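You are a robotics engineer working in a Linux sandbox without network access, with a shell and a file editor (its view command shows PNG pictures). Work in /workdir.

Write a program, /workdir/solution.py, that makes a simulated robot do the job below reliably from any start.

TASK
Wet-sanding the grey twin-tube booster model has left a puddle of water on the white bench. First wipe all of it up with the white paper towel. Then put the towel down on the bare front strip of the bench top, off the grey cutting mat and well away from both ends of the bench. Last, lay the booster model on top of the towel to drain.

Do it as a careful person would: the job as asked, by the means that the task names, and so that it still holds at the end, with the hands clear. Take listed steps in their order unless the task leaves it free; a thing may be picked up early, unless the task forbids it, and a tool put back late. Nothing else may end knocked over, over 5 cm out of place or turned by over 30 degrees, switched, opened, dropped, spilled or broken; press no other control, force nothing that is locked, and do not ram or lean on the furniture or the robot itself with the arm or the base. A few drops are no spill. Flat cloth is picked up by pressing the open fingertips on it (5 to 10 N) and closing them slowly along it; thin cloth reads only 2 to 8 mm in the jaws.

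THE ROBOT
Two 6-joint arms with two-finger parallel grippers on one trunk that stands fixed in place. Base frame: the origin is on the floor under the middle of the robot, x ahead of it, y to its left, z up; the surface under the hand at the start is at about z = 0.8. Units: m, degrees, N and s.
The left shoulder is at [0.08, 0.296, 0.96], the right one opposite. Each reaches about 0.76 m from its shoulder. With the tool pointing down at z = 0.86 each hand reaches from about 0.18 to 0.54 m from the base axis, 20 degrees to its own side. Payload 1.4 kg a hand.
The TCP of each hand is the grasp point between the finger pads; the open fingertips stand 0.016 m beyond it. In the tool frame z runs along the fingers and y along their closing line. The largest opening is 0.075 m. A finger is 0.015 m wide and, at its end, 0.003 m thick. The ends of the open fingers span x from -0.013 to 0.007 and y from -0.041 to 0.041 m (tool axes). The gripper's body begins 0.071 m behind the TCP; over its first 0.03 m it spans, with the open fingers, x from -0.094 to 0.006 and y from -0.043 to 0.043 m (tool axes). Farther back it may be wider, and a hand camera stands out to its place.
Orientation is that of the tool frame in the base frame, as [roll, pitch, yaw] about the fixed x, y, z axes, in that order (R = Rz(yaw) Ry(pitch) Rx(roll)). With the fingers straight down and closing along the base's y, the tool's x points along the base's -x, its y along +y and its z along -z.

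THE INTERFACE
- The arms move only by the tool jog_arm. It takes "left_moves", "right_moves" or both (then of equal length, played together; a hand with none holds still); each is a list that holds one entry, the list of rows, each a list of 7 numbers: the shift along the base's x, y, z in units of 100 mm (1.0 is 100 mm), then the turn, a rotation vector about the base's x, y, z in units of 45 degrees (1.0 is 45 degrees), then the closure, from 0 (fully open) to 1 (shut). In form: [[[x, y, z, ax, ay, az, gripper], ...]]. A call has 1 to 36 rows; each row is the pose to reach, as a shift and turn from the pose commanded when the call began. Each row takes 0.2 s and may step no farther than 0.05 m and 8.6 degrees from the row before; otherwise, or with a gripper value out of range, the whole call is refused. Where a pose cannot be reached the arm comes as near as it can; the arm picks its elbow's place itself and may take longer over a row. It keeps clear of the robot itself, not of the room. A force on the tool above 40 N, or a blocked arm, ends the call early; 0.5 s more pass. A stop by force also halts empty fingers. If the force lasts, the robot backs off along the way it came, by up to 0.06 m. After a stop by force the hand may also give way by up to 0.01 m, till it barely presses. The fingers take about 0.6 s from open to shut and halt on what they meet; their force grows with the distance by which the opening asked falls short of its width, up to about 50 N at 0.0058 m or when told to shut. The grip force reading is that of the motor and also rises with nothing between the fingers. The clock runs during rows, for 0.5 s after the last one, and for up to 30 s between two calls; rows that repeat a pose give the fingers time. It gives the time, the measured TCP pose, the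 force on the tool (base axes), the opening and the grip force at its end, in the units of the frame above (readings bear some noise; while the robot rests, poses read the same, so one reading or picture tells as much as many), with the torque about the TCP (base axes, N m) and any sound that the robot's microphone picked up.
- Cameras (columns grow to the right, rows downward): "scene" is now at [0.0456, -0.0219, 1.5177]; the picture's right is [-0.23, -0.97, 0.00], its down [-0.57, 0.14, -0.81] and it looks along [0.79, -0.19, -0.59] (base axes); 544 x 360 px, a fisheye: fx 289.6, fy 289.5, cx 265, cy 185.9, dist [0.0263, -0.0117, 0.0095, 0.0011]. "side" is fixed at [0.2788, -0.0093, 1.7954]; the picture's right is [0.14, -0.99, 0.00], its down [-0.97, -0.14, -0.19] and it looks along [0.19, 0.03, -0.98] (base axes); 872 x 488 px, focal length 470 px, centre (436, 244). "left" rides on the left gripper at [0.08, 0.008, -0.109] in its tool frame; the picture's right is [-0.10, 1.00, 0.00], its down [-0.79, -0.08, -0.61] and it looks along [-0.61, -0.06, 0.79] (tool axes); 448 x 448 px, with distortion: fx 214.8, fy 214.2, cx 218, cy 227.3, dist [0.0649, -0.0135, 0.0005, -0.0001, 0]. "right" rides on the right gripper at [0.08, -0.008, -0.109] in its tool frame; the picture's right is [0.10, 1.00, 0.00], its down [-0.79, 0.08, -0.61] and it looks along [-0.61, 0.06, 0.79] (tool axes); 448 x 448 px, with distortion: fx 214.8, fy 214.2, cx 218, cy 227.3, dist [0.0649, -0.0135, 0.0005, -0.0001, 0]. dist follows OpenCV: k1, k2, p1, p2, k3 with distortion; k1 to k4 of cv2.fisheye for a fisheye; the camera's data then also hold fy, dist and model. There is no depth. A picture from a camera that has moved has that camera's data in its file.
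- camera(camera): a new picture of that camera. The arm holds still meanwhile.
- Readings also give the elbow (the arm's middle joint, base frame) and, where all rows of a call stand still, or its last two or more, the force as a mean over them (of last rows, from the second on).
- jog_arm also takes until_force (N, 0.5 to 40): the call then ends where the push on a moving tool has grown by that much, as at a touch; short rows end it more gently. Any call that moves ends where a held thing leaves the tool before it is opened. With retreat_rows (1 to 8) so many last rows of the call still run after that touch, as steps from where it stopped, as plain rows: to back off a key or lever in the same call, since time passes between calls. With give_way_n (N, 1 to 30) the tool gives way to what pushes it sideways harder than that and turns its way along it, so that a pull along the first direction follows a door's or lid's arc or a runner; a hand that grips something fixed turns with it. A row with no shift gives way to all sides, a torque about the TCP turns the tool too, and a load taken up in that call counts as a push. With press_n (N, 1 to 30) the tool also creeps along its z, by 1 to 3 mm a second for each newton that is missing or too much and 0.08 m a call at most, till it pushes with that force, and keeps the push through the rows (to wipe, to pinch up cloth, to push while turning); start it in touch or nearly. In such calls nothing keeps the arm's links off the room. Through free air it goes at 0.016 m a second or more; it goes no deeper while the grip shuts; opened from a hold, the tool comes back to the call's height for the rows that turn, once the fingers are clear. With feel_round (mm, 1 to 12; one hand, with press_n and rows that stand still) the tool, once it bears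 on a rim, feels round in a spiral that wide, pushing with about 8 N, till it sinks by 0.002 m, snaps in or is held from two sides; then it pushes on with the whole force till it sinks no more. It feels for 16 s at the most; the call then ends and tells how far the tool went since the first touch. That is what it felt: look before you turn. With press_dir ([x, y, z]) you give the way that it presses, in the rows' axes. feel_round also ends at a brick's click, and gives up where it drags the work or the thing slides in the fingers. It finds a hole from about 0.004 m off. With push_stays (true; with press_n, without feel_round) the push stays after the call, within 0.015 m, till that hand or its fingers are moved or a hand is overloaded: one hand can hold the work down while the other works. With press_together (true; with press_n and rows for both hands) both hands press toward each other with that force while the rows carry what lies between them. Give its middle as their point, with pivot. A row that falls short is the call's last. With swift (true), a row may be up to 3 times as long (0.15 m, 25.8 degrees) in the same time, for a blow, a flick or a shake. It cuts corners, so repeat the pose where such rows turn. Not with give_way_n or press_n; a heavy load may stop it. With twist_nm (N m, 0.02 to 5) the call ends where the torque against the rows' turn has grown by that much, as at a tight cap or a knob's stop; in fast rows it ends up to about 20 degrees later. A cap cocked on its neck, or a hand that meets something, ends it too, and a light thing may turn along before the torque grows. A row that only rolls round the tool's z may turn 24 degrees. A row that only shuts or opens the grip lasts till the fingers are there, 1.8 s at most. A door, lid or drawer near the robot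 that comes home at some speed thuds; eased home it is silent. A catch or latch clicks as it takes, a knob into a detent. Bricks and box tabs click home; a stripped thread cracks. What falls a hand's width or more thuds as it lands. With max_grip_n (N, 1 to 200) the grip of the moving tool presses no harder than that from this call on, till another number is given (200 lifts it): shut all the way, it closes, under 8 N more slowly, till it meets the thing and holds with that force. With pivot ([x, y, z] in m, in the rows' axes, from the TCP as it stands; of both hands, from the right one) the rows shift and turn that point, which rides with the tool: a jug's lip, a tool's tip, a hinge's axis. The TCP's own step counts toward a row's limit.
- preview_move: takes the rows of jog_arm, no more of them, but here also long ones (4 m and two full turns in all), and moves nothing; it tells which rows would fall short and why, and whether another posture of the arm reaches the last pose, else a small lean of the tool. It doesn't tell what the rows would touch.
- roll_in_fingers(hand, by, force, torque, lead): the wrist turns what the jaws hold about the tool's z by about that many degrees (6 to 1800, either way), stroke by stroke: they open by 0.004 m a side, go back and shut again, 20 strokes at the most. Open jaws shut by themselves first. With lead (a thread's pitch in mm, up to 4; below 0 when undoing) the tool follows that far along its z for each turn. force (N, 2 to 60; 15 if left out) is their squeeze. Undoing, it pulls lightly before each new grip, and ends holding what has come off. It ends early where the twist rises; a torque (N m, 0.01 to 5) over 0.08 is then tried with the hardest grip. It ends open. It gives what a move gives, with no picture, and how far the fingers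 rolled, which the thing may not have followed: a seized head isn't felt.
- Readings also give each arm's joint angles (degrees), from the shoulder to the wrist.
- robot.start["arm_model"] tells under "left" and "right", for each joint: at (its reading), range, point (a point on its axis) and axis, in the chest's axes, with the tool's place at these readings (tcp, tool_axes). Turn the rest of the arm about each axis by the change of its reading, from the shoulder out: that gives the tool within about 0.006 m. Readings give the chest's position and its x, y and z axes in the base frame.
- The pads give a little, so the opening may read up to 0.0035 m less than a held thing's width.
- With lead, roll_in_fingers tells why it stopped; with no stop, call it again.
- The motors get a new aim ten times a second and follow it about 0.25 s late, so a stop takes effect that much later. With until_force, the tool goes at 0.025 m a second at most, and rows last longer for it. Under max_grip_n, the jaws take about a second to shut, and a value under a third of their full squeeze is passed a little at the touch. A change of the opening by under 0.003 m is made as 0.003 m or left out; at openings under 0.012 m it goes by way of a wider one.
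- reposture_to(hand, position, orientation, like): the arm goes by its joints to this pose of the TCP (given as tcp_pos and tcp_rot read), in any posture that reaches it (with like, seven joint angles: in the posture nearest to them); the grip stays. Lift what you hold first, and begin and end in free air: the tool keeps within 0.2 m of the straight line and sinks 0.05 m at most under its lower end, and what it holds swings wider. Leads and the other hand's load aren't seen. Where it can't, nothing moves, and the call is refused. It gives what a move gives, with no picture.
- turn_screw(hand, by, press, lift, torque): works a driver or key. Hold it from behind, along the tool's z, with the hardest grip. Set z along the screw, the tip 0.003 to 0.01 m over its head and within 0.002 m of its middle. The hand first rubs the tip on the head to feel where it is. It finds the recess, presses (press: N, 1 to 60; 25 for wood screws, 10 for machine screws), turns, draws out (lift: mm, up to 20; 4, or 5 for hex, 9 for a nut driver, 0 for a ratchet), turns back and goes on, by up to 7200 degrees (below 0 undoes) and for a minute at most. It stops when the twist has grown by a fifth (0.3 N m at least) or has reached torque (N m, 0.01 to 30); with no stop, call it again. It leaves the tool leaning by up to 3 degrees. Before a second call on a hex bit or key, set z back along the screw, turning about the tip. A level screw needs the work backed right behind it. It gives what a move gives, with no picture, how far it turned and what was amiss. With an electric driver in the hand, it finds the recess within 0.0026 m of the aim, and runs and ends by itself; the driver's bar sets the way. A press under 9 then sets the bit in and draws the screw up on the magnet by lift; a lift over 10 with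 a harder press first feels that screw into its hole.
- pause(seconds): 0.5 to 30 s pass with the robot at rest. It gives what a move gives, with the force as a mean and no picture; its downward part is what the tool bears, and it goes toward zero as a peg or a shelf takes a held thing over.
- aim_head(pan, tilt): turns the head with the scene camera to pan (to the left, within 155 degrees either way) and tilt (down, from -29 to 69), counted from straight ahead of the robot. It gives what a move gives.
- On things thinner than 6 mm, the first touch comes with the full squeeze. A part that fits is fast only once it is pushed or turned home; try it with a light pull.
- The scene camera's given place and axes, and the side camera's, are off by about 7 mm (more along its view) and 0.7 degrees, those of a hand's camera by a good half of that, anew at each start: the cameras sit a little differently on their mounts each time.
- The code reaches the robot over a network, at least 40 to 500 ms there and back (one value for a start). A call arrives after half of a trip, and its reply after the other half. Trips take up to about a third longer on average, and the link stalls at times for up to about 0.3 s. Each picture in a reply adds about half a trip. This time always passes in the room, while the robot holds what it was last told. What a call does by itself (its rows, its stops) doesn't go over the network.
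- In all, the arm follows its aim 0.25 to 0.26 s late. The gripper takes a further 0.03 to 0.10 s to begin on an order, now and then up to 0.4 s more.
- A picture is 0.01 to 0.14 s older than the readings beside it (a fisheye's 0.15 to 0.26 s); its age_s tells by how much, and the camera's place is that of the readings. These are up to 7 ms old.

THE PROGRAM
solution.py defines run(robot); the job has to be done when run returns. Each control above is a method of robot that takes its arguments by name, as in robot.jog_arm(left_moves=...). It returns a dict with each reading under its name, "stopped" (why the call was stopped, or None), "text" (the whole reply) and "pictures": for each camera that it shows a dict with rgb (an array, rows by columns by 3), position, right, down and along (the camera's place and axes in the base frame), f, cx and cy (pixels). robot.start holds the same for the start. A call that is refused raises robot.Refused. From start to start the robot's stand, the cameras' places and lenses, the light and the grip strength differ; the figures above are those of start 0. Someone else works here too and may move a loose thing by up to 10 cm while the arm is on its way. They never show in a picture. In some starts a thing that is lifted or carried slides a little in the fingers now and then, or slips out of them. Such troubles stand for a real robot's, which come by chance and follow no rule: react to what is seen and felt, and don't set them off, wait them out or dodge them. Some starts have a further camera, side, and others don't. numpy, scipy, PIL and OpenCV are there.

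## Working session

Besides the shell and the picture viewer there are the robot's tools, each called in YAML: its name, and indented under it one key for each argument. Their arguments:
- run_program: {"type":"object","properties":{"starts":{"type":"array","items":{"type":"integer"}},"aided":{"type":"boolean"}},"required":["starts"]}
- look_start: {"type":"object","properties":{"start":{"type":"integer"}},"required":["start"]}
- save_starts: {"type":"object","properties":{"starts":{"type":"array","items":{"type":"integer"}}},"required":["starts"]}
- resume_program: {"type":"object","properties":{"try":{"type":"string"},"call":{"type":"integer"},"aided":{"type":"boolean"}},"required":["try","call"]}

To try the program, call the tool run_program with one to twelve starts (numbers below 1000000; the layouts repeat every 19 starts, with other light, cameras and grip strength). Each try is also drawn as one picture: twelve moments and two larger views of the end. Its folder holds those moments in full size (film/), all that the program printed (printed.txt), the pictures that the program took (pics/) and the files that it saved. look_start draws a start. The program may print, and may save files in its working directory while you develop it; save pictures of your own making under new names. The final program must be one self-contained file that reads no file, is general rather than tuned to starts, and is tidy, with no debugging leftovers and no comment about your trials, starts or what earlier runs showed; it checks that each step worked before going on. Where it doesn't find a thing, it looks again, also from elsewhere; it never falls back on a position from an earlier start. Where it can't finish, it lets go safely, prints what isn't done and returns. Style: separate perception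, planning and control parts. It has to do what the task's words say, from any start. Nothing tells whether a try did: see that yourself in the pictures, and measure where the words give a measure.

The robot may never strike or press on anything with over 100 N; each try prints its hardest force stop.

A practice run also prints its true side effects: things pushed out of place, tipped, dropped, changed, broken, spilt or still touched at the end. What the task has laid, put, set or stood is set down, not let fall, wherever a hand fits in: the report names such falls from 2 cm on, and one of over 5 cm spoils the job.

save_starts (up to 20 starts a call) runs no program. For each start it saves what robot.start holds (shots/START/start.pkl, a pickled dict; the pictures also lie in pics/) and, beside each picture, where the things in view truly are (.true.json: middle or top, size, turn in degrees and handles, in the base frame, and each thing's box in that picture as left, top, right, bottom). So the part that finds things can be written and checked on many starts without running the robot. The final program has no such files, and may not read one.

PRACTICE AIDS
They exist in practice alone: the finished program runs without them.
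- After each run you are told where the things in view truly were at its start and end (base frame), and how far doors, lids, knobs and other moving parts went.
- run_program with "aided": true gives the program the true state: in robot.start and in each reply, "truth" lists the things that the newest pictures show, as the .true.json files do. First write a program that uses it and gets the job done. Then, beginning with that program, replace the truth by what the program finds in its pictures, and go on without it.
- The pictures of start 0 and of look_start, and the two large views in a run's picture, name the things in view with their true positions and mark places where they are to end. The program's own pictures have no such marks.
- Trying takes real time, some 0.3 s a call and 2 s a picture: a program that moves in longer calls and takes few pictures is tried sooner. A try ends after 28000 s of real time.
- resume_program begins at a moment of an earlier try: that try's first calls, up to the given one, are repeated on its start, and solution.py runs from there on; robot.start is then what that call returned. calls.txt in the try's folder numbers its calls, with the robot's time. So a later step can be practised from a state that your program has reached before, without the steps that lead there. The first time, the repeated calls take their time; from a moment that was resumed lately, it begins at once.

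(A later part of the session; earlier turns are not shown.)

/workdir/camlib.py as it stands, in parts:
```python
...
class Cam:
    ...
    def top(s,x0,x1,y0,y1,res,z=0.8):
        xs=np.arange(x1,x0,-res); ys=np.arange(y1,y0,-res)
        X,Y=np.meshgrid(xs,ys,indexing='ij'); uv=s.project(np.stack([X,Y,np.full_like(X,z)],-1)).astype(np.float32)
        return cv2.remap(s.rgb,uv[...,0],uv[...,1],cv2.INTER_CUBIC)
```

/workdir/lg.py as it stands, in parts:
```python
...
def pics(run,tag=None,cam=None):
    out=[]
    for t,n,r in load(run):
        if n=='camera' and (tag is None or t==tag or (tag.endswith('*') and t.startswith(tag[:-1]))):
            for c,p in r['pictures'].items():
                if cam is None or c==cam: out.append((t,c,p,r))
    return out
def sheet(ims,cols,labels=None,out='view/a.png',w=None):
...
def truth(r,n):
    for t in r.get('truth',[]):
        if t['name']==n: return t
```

View /workdir/view/a.png

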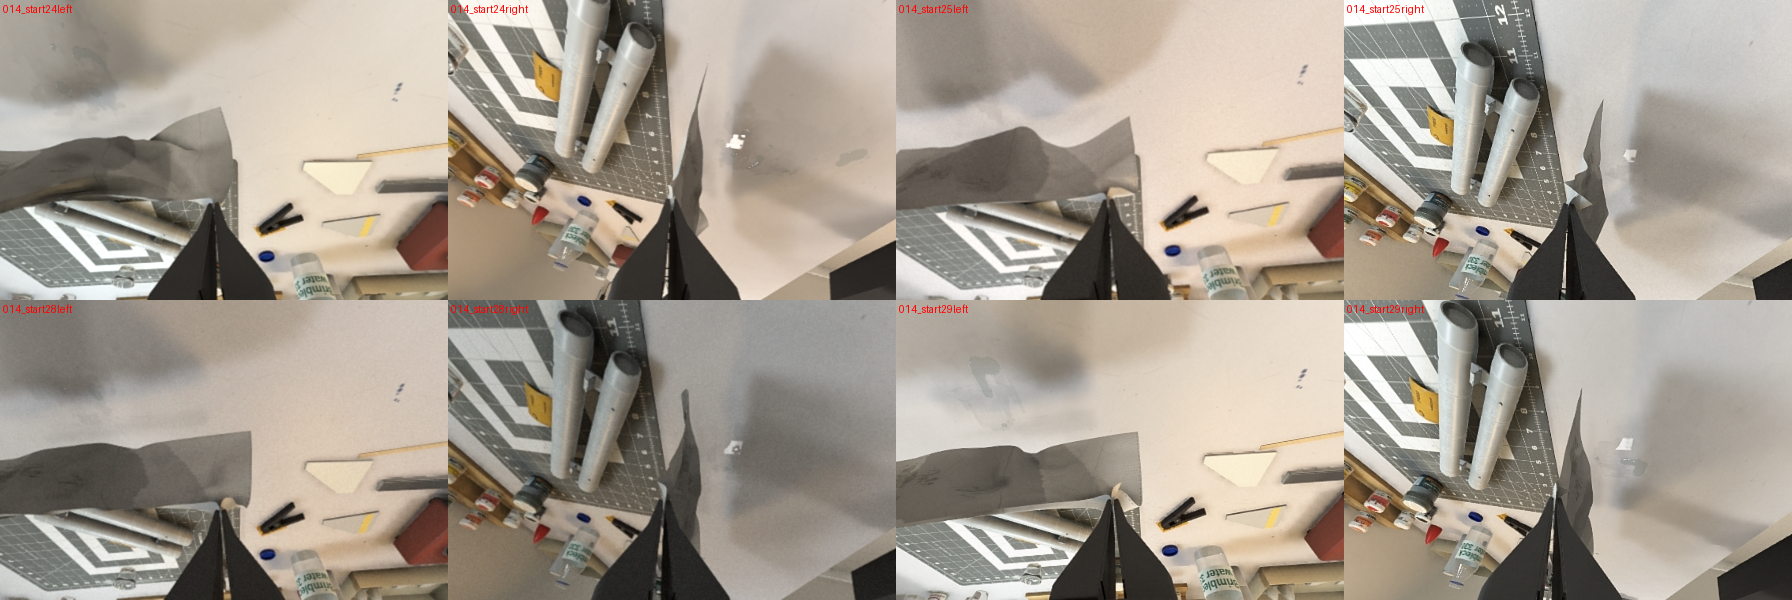

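```bash
cd /workdir && ls -la . src runs 2>/dev/null | head -100 && cat src/a_head.py && cat src/t_aided.py
```

```text
.:
total 92
drwxr-xr-x  8 agent agent 4096 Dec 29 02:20 .
drwxr-xr-x 22 root  root  4096 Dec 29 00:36 ..
-rw-r--r--  1 agent agent 1155 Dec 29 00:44 camlib.py
-rw-r--r--  1 agent agent  312 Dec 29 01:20 crops.py
-rw-r--r--  1 agent agent 3609 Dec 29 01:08 ctl0.py
-rw-r--r--  1 agent agent  611 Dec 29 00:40 dump.py
-rw-r--r--  1 agent agent 2177 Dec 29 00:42 kin.py
-rw-r--r--  1 agent agent 1013 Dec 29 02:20 lg.py
-rw-r--r--  1 agent agent  592 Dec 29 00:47 mont.py
drwxr-xr-x  2 agent agent 4096 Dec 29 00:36 pics
-rw-r--r--  1 agent agent 1346 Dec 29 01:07 plate.py
-rw-r--r--  1 agent agent 2458 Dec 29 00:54 probe_lib.py
drwxr-xr-x 25 agent agent 4096 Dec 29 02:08 runs
drwxr-xr-x 21 agent agent 4096 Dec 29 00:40 shots
-rw-r--r--  1 agent agent 9538 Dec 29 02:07 solution.py
drwxr-xr-x  2 agent agent 4096 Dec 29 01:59 src
drwxr-xr-x  3 agent agent 4096 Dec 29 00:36 start0
-rw-r--r--  1 agent agent  658 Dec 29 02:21 t.py
-rw-r--r--  1 agent agent 1750 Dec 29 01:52 t_run.py
-rw-r--r--  1 agent agent  717 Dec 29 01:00 tops.py
drwxr-xr-x  2 agent agent 4096 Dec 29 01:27 view

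runs:
total 100
drwxr-xr-x 25 agent agent 4096 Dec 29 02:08 .
drwxr-xr-x  8 agent agent 4096 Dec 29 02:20 ..
drwxr-xr-x  4 agent agent 4096 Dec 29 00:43 002_start2
drwxr-xr-x  4 agent agent 4096 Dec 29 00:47 003_start2
drwxr-xr-x  4 agent agent 4096 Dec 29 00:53 004_start2
drwxr-xr-x  4 agent agent 4096 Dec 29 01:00 005_start9
drwxr-xr-x  4 agent agent 4096 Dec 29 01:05 006_start9
drwxr-xr-x  4 agent agent 4096 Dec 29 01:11 007_start9
drwxr-xr-x  4 agent agent 4096 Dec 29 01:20 008_start9
drwxr-xr-x  4 agent agent 4096 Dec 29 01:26 009_start9
drwxr-xr-x  4 agent agent 4096 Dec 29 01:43 010_start9
drwxr-xr-x  4 agent agent 4096 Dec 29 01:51 011_start9
drwxr-xr-x  4 agent agent 4096 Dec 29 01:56 012_start9
drwxr-xr-x  4 agent agent 4096 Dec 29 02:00 013_start1
drwxr-xr-x  4 agent agent 4096 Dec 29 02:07 013_start3
drwxr-xr-x  4 agent agent 4096 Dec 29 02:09 014_start20
drwxr-xr-x  4 agent agent 4096 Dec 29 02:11 014_start21
drwxr-xr-x  4 agent agent 4096 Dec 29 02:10 014_start22
drwxr-xr-x  4 agent agent 4096 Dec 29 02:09 014_start23
drwxr-xr-x  4 agent agent 4096 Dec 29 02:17 014_start24
drwxr-xr-x  4 agent agent 4096 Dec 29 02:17 014_start25
drwxr-xr-x  4 agent agent 4096 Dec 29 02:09 014_start26
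drwxr-xr-x  4 agent agent 4096 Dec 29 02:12 014_start27
drwxr-xr-x  4 agent agent 4096 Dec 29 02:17 014_start28
drwxr-xr-x  4 agent agent 4096 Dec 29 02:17 014_start29

src:
total 24
drwxr-xr-x 2 agent agent 4096 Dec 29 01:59 .
drwxr-xr-x 8 agent agent 4096 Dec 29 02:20 ..
-rw-r--r-- 1 agent agent 1269 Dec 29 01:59 a_head.py
-rw-r--r-- 1 agent agent 8269 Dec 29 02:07 t_aided.py
import cv2
import numpy as np
from scipy import ndimage
from scipy.optimize import least_squares, minimize
from scipy.spatial.transform import Rotation

HANDS = ("left", "right")
BENCH_Z = 0.8
TOWEL_SIZE = (0.28, 0.155)
TUBE_LENGTH, TUBE_RADIUS, TUBE_SPACING = 0.222, 0.015, 0.044
MAX_OPENING = 0.075
FINGERTIP = np.array([-0.003, 0.0, 0.016])      # middle of the fingertips, in the tool frame
UP = np.array([0.0, 0.0, 1.0])


def heading(angle):
    """Level unit vector for an angle in degrees."""
    return np.array([np.cos(np.radians(angle)), np.sin(np.radians(angle)), 0.0])


def bearing(vector):
    return np.degrees(np.arctan2(vector[1], vector[0]))


def wrap(angle, period=360):
    return (angle + period / 2) % period - period / 2


def level(vector):
    return np.array([vector[0], vector[1], 0.0])


def unit(vector):
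    return vector / np.linalg.norm(vector)


def tool_axes(yaw, lean=0.0, towards=None):
    """Fingers down, closing across `yaw`, their tips swung by `lean` in the direction `towards`."""
    upright = Rotation.from_euler("z", yaw, degrees=True).as_matrix() @ np.diag([-1.0, 1.0, -1.0])
    hinge = heading((yaw if towards is None else towards) - 90)
    return Rotation.from_rotvec(np.radians(lean) * hinge).as_matrix() @ upright
import pickle,time
np.set_printoptions(precision=4,suppress=True,linewidth=160)
class Log:
    def __init__(s,r): s._r=r; s.log=[('start',{},r.start)]; s.start=r.start; s.Refused=r.Refused; s.tag=''
    def __getattr__(s,n):
        f=getattr(s._r,n)
        def g(**k):
            r=f(**k); s.log.append((s.tag,n,r))
            if n=='jog_arm':
                for h in HANDS:
                    if h+'_moves' in k:
                        print(s.tag,h[0],'t',r['clock'],'p',r[h+'_tcp_pos'],'F',r[h+'_ft_force'],'op',r[h+'_opening'],r[h+'_grip_force'],r['stopped'] or '',[x for x in r['text'].split('\n') if ':' not in x[:24] and 'allow' not in x] or '')
            return r
        return g
def truth(r,n):
    for t in r.get('truth',[]):
        if t['name']==n: return {k:v for k,v in t.items() if k not in('box','corners','name')}
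class Arms:
    def __init__(self, robot):
        self.robot, self.state = robot, robot.start
        self.aim = {hand: self.pose(hand) for hand in HANDS}
        self.grip = {hand: 0.0 for hand in HANDS}
    def pose(self, hand):
        return (np.array(self.state[hand + "_tcp_pos"]),
                Rotation.from_euler("xyz", self.state[hand + "_tcp_rot"], degrees=True).as_matrix())
    def opening(self, hand):
        return self.state[hand + "_opening"]
    def play(self, paths, **options):
        for first in range(0, max(map(len, paths.values())), 36):
            moves = {}
            for hand, path in paths.items():
                place, axes = self.aim[hand]
                part = path[first:first + 36]
                moves[hand + "_moves"] = [[[*map(float, (p - place) * 10), *map(float, Rotation.from_matrix(R @ axes.T).as_rotvec(degrees=True) / 45), float(g)] for p, R, g in part]]
                self.aim[hand], self.grip[hand] = part[-1][:2], part[-1][2]
            self.state = self.robot.jog_arm(**moves, **options)
            if self.state["stopped"] or "out of reach" in self.state["text"]:
                self.aim.update({hand: self.pose(hand) for hand in paths})
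                return False
        return True
    def move(self, ways, speed, opening=None, **options):
        paths = {hand: [] for hand in ways}
        here = {hand: self.aim[hand] for hand in ways}
        for goals in zip(*ways.values()):
            legs = {hand: (p - here[hand][0], Rotation.from_matrix(R @ here[hand][1].T).as_rotvec()) for hand, (p, R) in zip(ways, goals)}
            rows = int(np.ceil(max(max(np.linalg.norm(shift) / (0.2 * speed), np.degrees(np.linalg.norm(turn)) / 7, 1) for shift, turn in legs.values())))
            for hand, (shift, turn) in legs.items():
                grip = self.grip[hand] if opening is None else 1 - opening / MAX_OPENING
                paths[hand] += [(here[hand][0] + shift * t, Rotation.from_rotvec(turn * t).as_matrix() @ here[hand][1], grip) for t in np.arange(1, rows + 1) / rows]
                here[hand] = paths[hand][-1][:2]
        return self.play(paths, **options)
    def fingers(self, hands, openings, **options):
        return self.play({hand: [(*self.aim[hand], 1 - o / MAX_OPENING) for o in openings] for hand in hands}, **options)
PARK={'left':(np.array([0.25,0.45,1.0]),tool_axes(0)),'right':(np.array([0.25,-0.45,1.0]),tool_axes(0))}
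SH={'left':np.array([0.06,0.3,0]),'right':np.array([0.06,-0.3,0])}
def job(r):
    a=Arms(r)
    def look(tag,c):
        r.tag=tag; x=r.camera(camera=c); print('  look',tag,c,truth(x,'paper towel'),truth(x,'twin booster model') if 'boo' in tag else ''); return x
    def park(*hs): r.tag='park'; a.move({h:[PARK[h]] for h in hs},0.22)
    r.tag='park0'; a.move({h:[PARK[h]] for h in HANDS},0.22,0.0); a.state=r.aim_head(pan=0,tilt=52)
    s=look('survey','scene'); T=truth(s,'paper towel'); y0=truth(s,'bench front')['centre'][1] if 'centre' in truth(s,'bench front') else truth(s,'bench front')['top'][1]
    def pinch(h,plan,op,T):
        for z,sp in((0.11,0.2),(0.035,0.08)):
            for k in range(3):
                tip,R=plan(T); tip=tip-0.004*unit(level(tip-SH[h])); p=tip-R@FINGERTIP; p[2]=BENCH_Z+z
                r.tag='hover'; a.move({h:[(p,R)]},sp,op); T2=truth(look('hover%d'%(z*1000),h),'paper towel') or T
                moved=np.linalg.norm(np.subtract(T2['centre'],T['centre'])); T=T2
                if moved<0.01: break
                print('MOVED',moved)
        e=level(p-a.pose(h)[0]); a.aim[h]=a.aim[h]
        P=dict(press_n=6,press_dir=[0,0,-1]); r.tag='press'
        a.fingers([h],[op]*10,**P); look('pressed',h); r.tag='close'; a.fingers([h],np.linspace(op,0,6)[1:],**P); look('pinched',h)
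        r.tag='lift'; a.move({h:[(a.aim[h][0]+0.05*UP,R)]},0.08); a.aim[h]=(a.pose(h)[0]+0.005*UP,R)
        return a.opening(h)>0.0002,R
    def planA(T):
        D,C,B,A=np.array(T['own_corners']); u=unit(level(B-A)); v=unit(level(D-A))
        return A+0.022*u+0.014*v, tool_axes(bearing(u)+5,20)
    def planB(T):
        D,C,B,A=np.array(T['own_corners']); u=unit(level(A-B)); v=unit(level(C-B))
        return B+0.018*u+0.018*v, tool_axes(bearing(v),24)
    ok,R=pinch('right',planA,0.036,T)
    if not ok: print('MISSED A'); return
    p=a.pose('right')[0]; r.tag='pull'
    a.move({'right':[(np.array([p[0]-0.085,p[1]-0.09,0.828]),tool_axes(25,15)),(np.array([0.26,p[1]-0.18,0.828]),tool_axes(50,10))]},0.075)
    T=truth(look('pulled','scene'),'paper towel'); look('pulled','right')
    if a.opening('right')<0.0002: print('LOST A'); return
    ok,R=pinch('left',planB,0.040,T)
    if not ok: print('MISSED B'); return
    tips={h:a.pose(h)[0]+a.pose(h)[1]@FINGERTIP for h in HANDS}
    span=np.linalg.norm(level(tips['left']-tips['right']))-0.010; print('span',span)
    RR={'left':tool_axes(0,12),'right':tool_axes(80,31,52)}
    def both(*w): return {h:[(np.array([x,y+sg*span/2,BENCH_Z+z])-RR[h]@FINGERTIP,RR[h]) for x,y,z in w] for h,sg in zip(HANDS,(1,-1))}
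    def go(tag,sp,*w):
        r.tag=tag; a.move(both(*w),sp)
        if min(a.opening(h) for h in HANDS)<0.0002: print('LOST'); look('lost','scene'); raise RuntimeError('lost')
    ym=(tips['left'][1]+tips['right'][1])/2; py=y0+0.14; y1=py+0.02; y2=py-0.065
    go('up',0.08,(0.30,ym,0.16)); go('over',0.12,(0.245,ym+0.06,0.16),(0.245,y1,0.16))
    go('lay',0.05,(0.245,y1,0.13),(0.35,y1,0.004)); go('wipe',0.02,(0.43,y1,0.004)); a.state=r.pause(seconds=6); go('wipe',0.02,(0.485,y1,0.004))
    go('rise',0.04,(0.475,y1,0.08),(0.45,y1,0.16)); look('between','scene'); look('between','left'); look('between','right')
    go('lay2',0.05,(0.47,y2,0.155),(0.47,y2,0.125),(0.37,y2,0.004)); go('wipe2',0.02,(0.26,y2,0.004)); look('wiped','scene')
    r.tag='open'; a.fingers(HANDS,[0.01,0.02,0.03,0.03])
    r.tag='clear'; a.move({h:[(a.aim[h][0]+0.07*UP,a.aim[h][1]),PARK[h]] for h in HANDS},0.15)
    s=look('laid boo','scene'); T=truth(s,'paper towel'); B=truth(s,'twin booster model')
    h='left'
    for back,sp in((0.10,0.2),(0.045,0.08)):
        for k in range(3):
            yaw=wrap(B['yaw']+126,180)-126; n=heading(yaw+90); c=np.array(B['centre'])-0.022*n; R=tool_axes(yaw,20,yaw+90); z=R[:,2]
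            r.tag='over'; a.move({h:[(c-back*z,R)]},sp,0.044); B2=truth(look('boo%d'%(back*1000),h),'twin booster model') or B
            moved=np.linalg.norm(np.subtract(B2['centre'],B['centre'])); B=B2
            if moved<0.01: break
            print('MOVED',moved)
    e=a.pose(h)[0]-a.aim[h][0]; r.tag='down'
    a.move({h:[(c-0.008*z-e,R)]},0.03); look('boo down',h); r.tag='close'
    a.fingers([h],[0]*7,max_grip_n=15); look('boo held',h); r.tag='lift'
    a.move({h:[(a.aim[h][0]+0.06*UP,R)]},0.06); look('boo lifted',h); T=truth(look('boo lifted','scene'),'paper towel') or T
    t=np.array(T['centre']); t[2]=0.817; t[0]-=0.027; R2=tool_axes(-90,20,0); z2=R2[:,2]; r.tag='carry'
    a.move({h:[(t+0.05*UP,R2)]},0.1); look('boo over',h); r.tag='lower'
    a.move({h:[(t-0.008*z2-0.010*UP,R2)]},0.025); look('boo low',h); r.tag='open'
    a.fingers([h],[0.036,0.042,0.042,0.042]); r.tag='away'
    a.move({h:[(a.aim[h][0]-0.06*z2,R2)]},0.06); look('boo left',h); park(h); look('end boo','scene')
def run(robot):
    r=Log(robot); t0=time.time()
    try: job(r)
    except RuntimeError as e: print(e)
    finally:
        pickle.dump(r.log,open('log.pkl','wb')); print('real',time.time()-t0)
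```

```bash
cd /workdir && cat lg.py camlib.py kin.py ctl0.py
```

```text
import pickle,numpy as np
from PIL import Image, ImageDraw
def load(run): return pickle.load(open(f'runs/{run}/log.pkl','rb'))
def pics(run,tag=None,cam=None):
    out=[]
    for t,n,r in load(run):
        if n=='camera' and (tag is None or t==tag or (tag.endswith('*') and t.startswith(tag[:-1]))):
            for c,p in r['pictures'].items():
                if cam is None or c==cam: out.append((t,c,p,r))
    return out
def sheet(ims,cols,labels=None,out='view/a.png',w=None):
    ims=[Image.fromarray(np.ascontiguousarray(i)).convert('RGB') for i in ims]
    if w: ims=[i.resize((w,i.height*w//i.width),Image.BICUBIC) for i in ims]
    W=max(i.width for i in ims); H=max(i.height for i in ims)
    S=Image.new('RGB',(W*cols,H*((len(ims)+cols-1)//cols)))
    for k,i in enumerate(ims):
        if labels: ImageDraw.Draw(i).text((3,3),str(labels[k]),fill=(255,0,0))
        S.paste(i,(W*(k%cols),H*(k//cols)))
    S.save(out)
def truth(r,n):
    for t in r.get('truth',[]):
        if t['name']==n: return t
import numpy as np, cv2
class Cam:
    def __init__(s,p):
        s.rgb=p['rgb']; s.pos=np.array(p['position'],float)
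        R=np.array([p['right'],p['down'],p['along']],float); u,_,v=np.linalg.svd(R); s.R=u@v
        s.f=np.array([p['f'],p.get('fy',p['f'])]); s.c=np.array([p['cx'],p['cy']]); s.d=np.array(p.get('dist',np.zeros(5)),float); s.fish=p.get('model')=='fisheye'
    def project(s,P):
        q=(np.asarray(P,float)-s.pos)@s.R.T
        z=np.maximum(q[...,2],1e-6); x=q[...,0]/z; y=q[...,1]/z; r2=x*x+y*y; d=s.d
        if s.fish:
            r=np.sqrt(r2)+1e-12; t=np.arctan(r); t2=t*t
            k=t*(1+t2*(d[0]+t2*(d[1]+t2*(d[2]+t2*d[3]))))/r; u,v=x*k,y*k
        else:
            r2=np.minimum(r2,3.5)
            k=1+r2*(d[0]+r2*(d[1]+r2*d[4])); u=x*k+2*d[2]*x*y+d[3]*(r2+2*x*x); v=y*k+d[2]*(r2+2*y*y)+2*d[3]*x*y
        return np.stack([u,v],-1)*s.f+s.c
    def top(s,x0,x1,y0,y1,res,z=0.8):
        xs=np.arange(x1,x0,-res); ys=np.arange(y1,y0,-res)
        X,Y=np.meshgrid(xs,ys,indexing='ij'); uv=s.project(np.stack([X,Y,np.full_like(X,z)],-1)).astype(np.float32)
        return cv2.remap(s.rgb,uv[...,0],uv[...,1],cv2.INTER_CUBIC)
import numpy as np, pickle
from scipy.spatial.transform import Rotation as Rot
from scipy.optimize import least_squares
class Arm:
    def __init__(s,m,chest):
        k=[i for i,a in enumerate(m['axis']) if np.linalg.norm(a)>.5]
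        s.k=k
        s.at=np.array(m['at'])[k]; s.rng=np.array(m['range'])[k]
        s.pt=np.array(m['point'])[k]+chest; s.ax=np.array(m['axis'])[k]; s.ax/=np.linalg.norm(s.ax,axis=1)[:,None]
        s.tcp=np.array(m['tcp'])+chest; s.R=np.array(m['tool_axes']).T
    def fk(s,q):
        R=np.eye(3);t=np.zeros(3)
        for p,a,d in zip(s.pt,s.ax,np.radians(q-s.at)):
            r=Rot.from_rotvec(a*d).as_matrix()
            t=t+R@(p-r@p); R=R@r
        return R@s.tcp+t,R@s.R
    def ik(s,p,R,q0=None):
        def f(q):
            a,b=s.fk(q); return np.r_[a-p,0.2*Rot.from_matrix(b@R.T).as_rotvec()]
        r=least_squares(f,s.at if q0 is None else q0,bounds=(s.rng[:,0],s.rng[:,1]),x_scale=50)
        return r.x,np.linalg.norm(r.fun)
def tool(yaw,lean=0,leandir=None):
    R=Rot.from_euler('z',yaw,degrees=True).as_matrix()@np.diag([-1,1,-1.])
    if leandir is None: leandir=yaw
    a=np.radians(leandir)
    return Rot.from_rotvec(np.radians(lean)*np.array([np.sin(a),-np.cos(a),0])).as_matrix()@R
d=pickle.load(open('shots/0/start.pkl','rb'))
L=Arm(d['arm_model']['left'],np.array(d['chest position']));Rr=Arm(d['arm_model']['right'],np.array(d['chest position']))
if __name__=='__main__':
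    np.set_printoptions(precision=3,suppress=True,linewidth=150)
    print(tool(0,20))
    for y in [0.046,0.146]:
      for yaw in [54,-126]:
        for lean in [0,10,20,30]:
            for along in [0,15,30]:
                R=tool(yaw,lean,-36)
                a=np.radians(54)
                R=Rot.from_rotvec(np.radians(along)*np.array([np.sin(a),-np.cos(a),0])).as_matrix()@R
                p=np.array([0.603,y,0.825])+0.021*np.array([-0.809,0.588,0])
                q,e=L.ik(p,R); print('L',y,yaw,lean,along,q,round(e,4))
    for y in [0.046,0.146]:
        for lean in [20,30,40,50]:
            p=np.array([0.603,y,0.825])-0.021*np.array([-0.809,0.588,0])
            q,e=Rr.ik(p,tool(54,lean)); print('R',y,lean,q,round(e,4))
import numpy as np, pickle, time
from scipy.spatial.transform import Rotation as Rot
np.set_printoptions(precision=4,suppress=True,linewidth=160)
def tool(yaw,lean=0,leandir=None):
    R=Rot.from_euler('z',yaw,degrees=True).as_matrix()@np.diag([-1,1,-1.])
    if leandir is None: leandir=yaw
    a=np.radians(leandir)
    return Rot.from_rotvec(np.radians(lean)*np.array([np.sin(a),-np.cos(a),0])).as_matrix()@R
def truth(r,n):
    for t in r.get('truth',[]):
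        if t['name']==n: return {k:v for k,v in t.items() if k not in('box','corners','name')}
class Bot:
    def __init__(s,robot):
        s.r=robot; s.last=robot.pause(seconds=0.5); s.log=[]; s.t0=time.time()
        s.grip={h:(1. if s.last[h+'_opening']<0.01 else 1-s.last[h+'_opening']/.075) for h in('left','right')}
        s.grip={h:float(np.clip(g,0,1)) for h,g in s.grip.items()}
        s.cmd={h:s.pose(h) for h in s.grip}
    def pose(s,h):
        return np.array(s.last[h+'_tcp_pos']),Rot.from_euler('xyz',s.last[h+'_tcp_rot'],degrees=True).as_matrix()
    def show(s,h,tag=''):
        l=s.last; p,R=s.pose(h)
        extra=[x for x in l['text'].split('\n') if ':' not in x[:24]]
        print(tag,h[0],'t',l['clock'],'p',l[h+'_tcp_pos'],'err',((p-s.cmd[h][0])*1000).round(),Rot.from_matrix(R@s.cmd[h][1].T).as_rotvec(degrees=True).round(),'F',l[h+'_ft_force'],'op',l[h+'_opening'],l[h+'_grip_force'],[e for e in extra if 'allow' not in e])
    def play(s,paths,tag='',**k):
        n=len(next(iter(paths.values())))
        for i in range(0,n,36):
            mv={}
            for h,path in paths.items():
                p0,R0=s.cmd[h]
                mv[h+'_moves']=[[[float(x) for x in np.r_[(p-p0)*10,Rot.from_matrix(R@R0.T).as_rotvec(degrees=True)/45,g]] for p,R,g in path[i:i+36]]]
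                p,R,g=path[i:i+36][-1]; s.cmd[h]=(p,R); s.grip[h]=g
            s.last=s.r.jog_arm(**mv,**k); s.log.append((tag,s.last))
            for h in paths: s.show(h,tag)
            if s.last['stopped']: break
    def move(s,tag,step=0.03,**kw):
        """kw: hand=[(p,R),...]"""
        ways={h:kw.pop(h) for h in('left','right') if h in kw}; g=kw.pop('grip',None)
        paths={h:[] for h in ways}; cur={h:s.cmd[h] for h in ways}
        for i in range(len(next(iter(ways.values())))):
            seg={}; n=1
            for h,w in ways.items():
                p,R=w[i]; p=np.array(p,float); R=cur[h][1] if R is None else R; v=Rot.from_matrix(R@cur[h][1].T).as_rotvec(); seg[h]=(p,R,v)
                n=max(n,int(np.ceil(np.linalg.norm(p-cur[h][0])/step)),int(np.ceil(np.degrees(np.linalg.norm(v))/7)))
            for h,(p,R,v) in seg.items():
                paths[h]+=[(cur[h][0]+(p-cur[h][0])*k/n,Rot.from_rotvec(v*k/n).as_matrix()@cur[h][1],s.grip[h] if g is None else g) for k in range(1,n+1)]
                cur[h]=(p,R)
        s.play(paths,tag,**kw)
    def cam(s,c,tag=''):
        r=s.r.camera(camera=c); s.log.append((tag or c,r)); return r
    def snap(s,tag,c='side'):
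        r=s.cam(c); t=truth(r,'paper towel'); print(tag,t); return t
    def pinch(s,h,p,R,g0=0.5,force=6):
        p=np.array([p[0],p[1],0.8])
        s.move('over',**{h:[(p+[0,0,0.10],R)]},grip=g0)
        s.move('near',0.015,**{h:[(p+[0,0,0.03],R)]}); s.cam(h)
        P=dict(press_n=force,press_dir=[0,0,-1]); c=s.cmd[h]
        s.play({h:[(*c,g0)]*12},'press',**P);
        s.play({h:[(*c,g) for g in np.linspace(g0,1,6)[1:]]},'pinch',**P); s.cam(h)
        s.move('lift',0.015,**{h:[(c[0]+[0,0,0.055],R)]})
        s.cmd[h]=(s.pose(h)[0],R)
    def save(s):
        pickle.dump(s.log,open('log.pkl','wb')); print('real',time.time()-s.t0)
```

```bash
cd /workdir && ls runs/014_start24 runs/014_start24/film | head -40; cat > t.py <<'E'
from lg import *
from camlib import Cam
run='014_start24'
ims=[];lab=[]
for t,c,p,r in pics(run):
    if c=='scene':
        ims.append(Cam(p).top(0.15,0.85,-0.4,0.45,0.0018)); lab.append(t)
sheet(ims,4,lab)
E
python t.py
```

```text
runs/014_start24:
calls.txt
film
film.png
log.pkl
pics
printed.txt
solution.py

runs/014_start24/film:
00_0s.png
01_10s.png
02_28s.png
03_42s.png
04_56s.png
05_67s.png
06_84s.png
07_90s.png
08_97s.png
09_111s.png
10_129s.png
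11_130s.png
```

View /workdir/view/a.png

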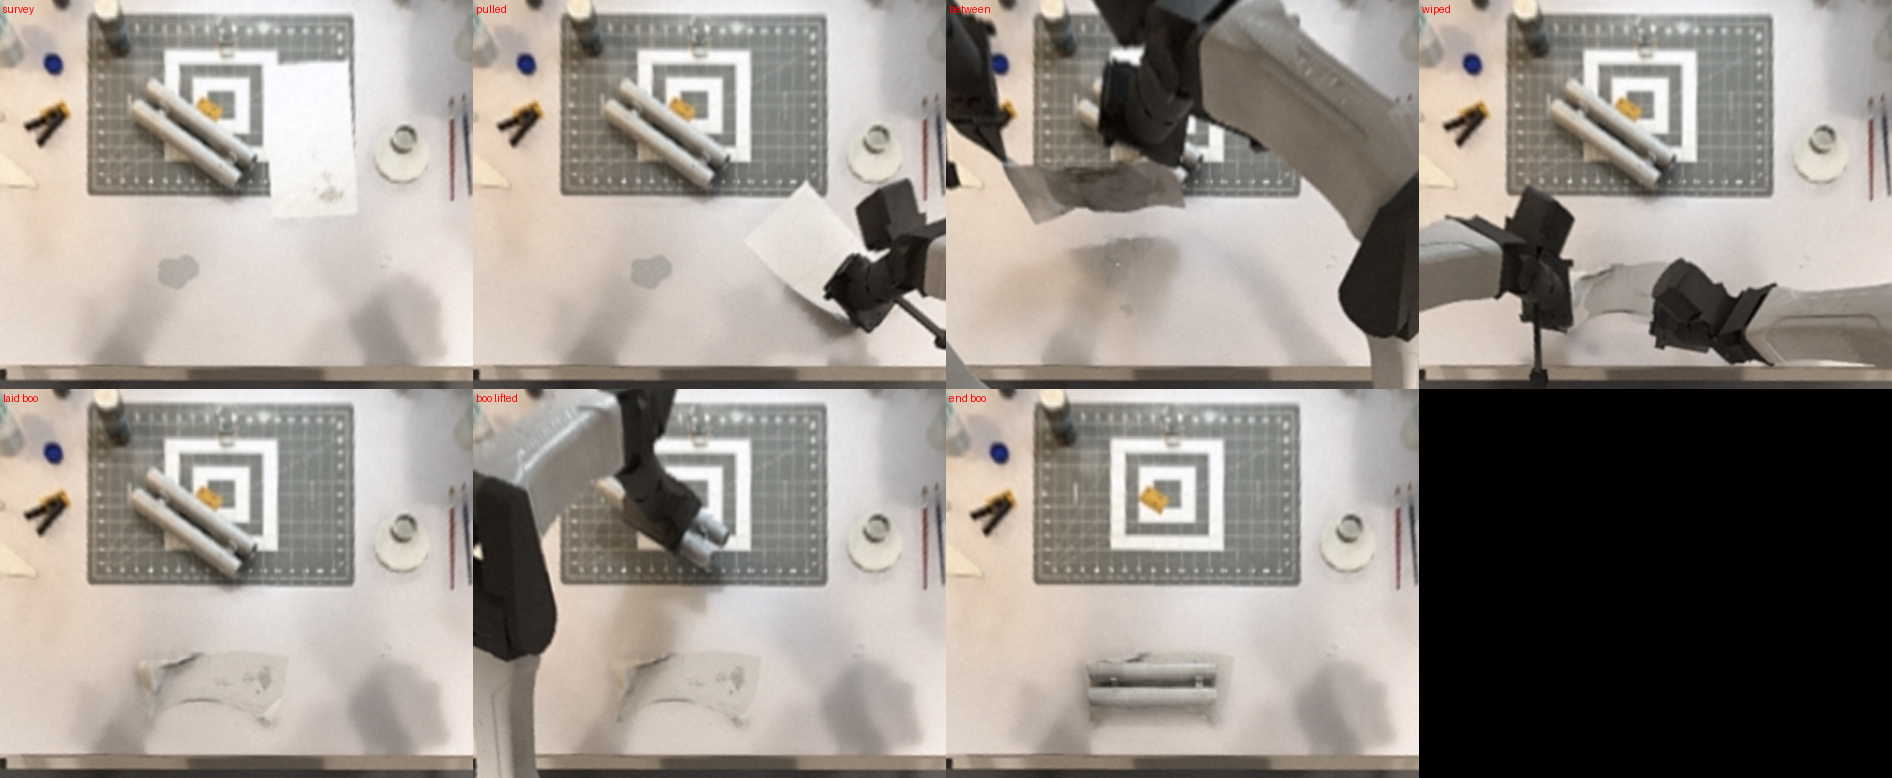

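```bash
cd /workdir && cat > t.py <<'E'
from lg import *
t,c,p,r=pics('014_start24','end boo')[0]
for x in r['truth']:
    if x['name'] in('paper towel','twin booster model','bench front') or 'mat' in x['name'] or 'water' in x['name'] or 'pud' in x['name']: print(x)
print([x['name'] for x in r['truth']])
t,c,p,r=pics('014_start24','survey')[0]
print([x['name'] for x in r['truth']])
print([x for x in r['truth'] if x['name']=='paper towel'])
E
python t.py; tail -c 2500 runs/014_start24/printed.txt
```

```text
{'name': 'paper towel', 'centre': [0.321, 0.071, 0.801], 'corners': [[0.378, -0.071, 0.8], [0.368, 0.194, 0.801], [0.255, 0.187, 0.812], [0.256, -0.039, 0.812]], 'top_z': 0.813, 'own_corners': [[0.378, -0.071, 0.8], [0.349, 0.188, 0.8], [0.255, 0.187, 0.812], [0.261, -0.043, 0.804]], 'lies_open': 0.63}
{'name': 'bench front', 'top': [0.345, 0.0, 0.8], 'size': [1.2, 0.26], 'yaw': -90.0}
{'name': 'twin booster model', 'centre': [0.321, 0.075, 0.817], 'size': [0.222, 0.075, 0.033], 'yaw': -89.0, 'tilt': 0, 'foot_top_z': [0.8, 0.833]}
['paper towel', 'bench front', 'twin booster model', 'stirring stick', 'unpainted model wing', 'vice jaw', 'vice screw bar', 'booth fan switch', 'coarse sanding stick', 'booth light switch', 'round brush', 'fine brush', 'wide brush', 'shaker switch', 'paint shaker cord', 'display base']
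['paper towel', 'bench front', 'twin booster model', 'stirring stick', 'unpainted model wing', 'vice jaw', 'vice screw bar', 'booth fan switch', 'coarse sanding stick', 'booth light switch', 'fine brush', 'round brush', 'wide brush', 'paint shaker cord', 'shaker switch', 'paint shaker plug']
[{'name': 'paper towel', 'centre': [0.61, -0.11, 0.802], 'corners': [[0.754, -0.179, 0.803], [0.745, -0.024, 0.802], [0.466, -0.041, 0.803], [0.475, -0.196, 0.803]], 'top_z': 0.804, 'own_corners': [[0.475, -0.196, 0.803], [0.754, -0.179, 0.803], [0.745, -0.024, 0.802], [0.466, -0.041, 0.803]], 'lies_open': 1.0}]
e': [0.602, 0.097, 0.818], 'size': [0.222, 0.075, 0.033], 'yaw': -125.0, 'tilt': 0, 'foot_top_z': [0.802, 0.835]}
lift l t 112.9 p [0.5797, 0.1103, 0.8638] F [-0.4, 0.4, -3.5] op 0.03 14.0  
  look boo lifted left {'centre': [0.321, 0.071, 0.802], 'top_z': 0.819, 'own_corners': [[0.378, -0.071, 0.8], [0.349, 0.188, 0.8], [0.254, 0.186, 0.811], [0.261, -0.043, 0.804]], 'lies_open': 0.63} {'centre': [0.596, 0.099, 0.853], 'size': [0.222, 0.075, 0.033], 'yaw': -125.0, 'tilt': 3, 'foot_top_z': [0.834, 0.872]}
  look boo lifted scene {'centre': [0.321, 0.071, 0.802], 'top_z': 0.819, 'own_corners': [[0.378, -0.071, 0.8], [0.349, 0.188, 0.8], [0.254, 0.186, 0.811], [0.261, -0.043, 0.804]], 'lies_open': 0.63} {'centre': [0.596, 0.099, 0.853], 'size': [0.222, 0.075, 0.033], 'yaw': -125.0, 'tilt': 3, 'foot_top_z': [0.834, 0.872]}
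carry l t 117.6 p [0.2997, 0.0685, 0.8705] F [-0.4, -0.1, -2.2] op 0.03 13.7  
  look boo over left {'centre': [0.321, 0.071, 0.802], 'top_z': 0.819, 'own_corners': [[0.378, -0.071, 0.8], [0.349, 0.188, 0.8], [0.254, 0.186, 0.811], [0.261, -0.043, 0.804]], 'lies_open': 0.63} {'centre': [0.322, 0.073, 0.86], 'size': [0.222, 0.075, 0.033], 'yaw': -90.0, 'tilt': 2, 'foot_top_z': [0.84, 0.879]}
lower l t 121.0 p [0.2981, 0.0689, 0.8268] F [0.6, 0.1, 3.6] op 0.03 13.3  
  look boo low left {'centre': [0.321, 0.071, 0.801], 'top_z': 0.813, 'own_corners': [[0.378, -0.071, 0.8], [0.349, 0.188, 0.8], [0.255, 0.187, 0.811], [0.261, -0.043, 0.804]], 'lies_open': 0.63} {'centre': [0.322, 0.075, 0.817], 'size': [0.222, 0.075, 0.033], 'yaw': -89.0, 'tilt': 1, 'foot_top_z': [0.8, 0.834]}
open l t 123.2 p [0.2986, 0.0693, 0.8264] F [-0.1, 0.9, 3.3] op 0.0419 0.0  
away l t 125.2 p [0.2749, 0.0721, 0.8717] F [1.7, 0.5, -2.3] op 0.042 0.0  
  look boo left left {'centre': [0.321, 0.071, 0.801], 'top_z': 0.813, 'own_corners': [[0.378, -0.071, 0.8], [0.349, 0.188, 0.8], [0.255, 0.187, 0.812], [0.261, -0.043, 0.804]], 'lies_open': 0.63} {'centre': [0.321, 0.075, 0.817], 'size': [0.222, 0.075, 0.033], 'yaw': -89.0, 'tilt': 0, 'foot_top_z': [0.8, 0.833]}
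park l t 129.2 p [0.2538, 0.4479, 1.0055] F [-3.8, -2.2, -3.9] op 0.042 0.1  
  look end boo scene {'centre': [0.321, 0.071, 0.801], 'top_z': 0.813, 'own_corners': [[0.378, -0.071, 0.8], [0.349, 0.188, 0.8], [0.255, 0.187, 0.812], [0.261, -0.043, 0.804]], 'lies_open': 0.63} {'centre': [0.321, 0.075, 0.817], 'size': [0.222, 0.075, 0.033], 'yaw': -89.0, 'tilt': 0, 'foot_top_z': [0.8, 0.833]}
real 527.3199844360352
```

```bash
cd /workdir && cat > t.py <<'E'
from lg import *
from camlib import Cam
import glob,os
runs=[os.path.basename(p) for p in sorted(glob.glob('runs/01[34]*'))]
ims=[];lab=[]
for run in runs:
    for tag in('hover110','hover35'):
        for t,c,p,r in pics(run,tag,'left'):
            B=truth(r,'paper towel')['own_corners'][2]
            ims.append(Cam(p).top(B[0]-0.15,B[0]+0.15,B[1]-0.2,B[1]+0.1,0.001)); lab.append(run[4:]+t)
sheet(ims,6,lab)
E
python t.py
```

```text
(no output)
```

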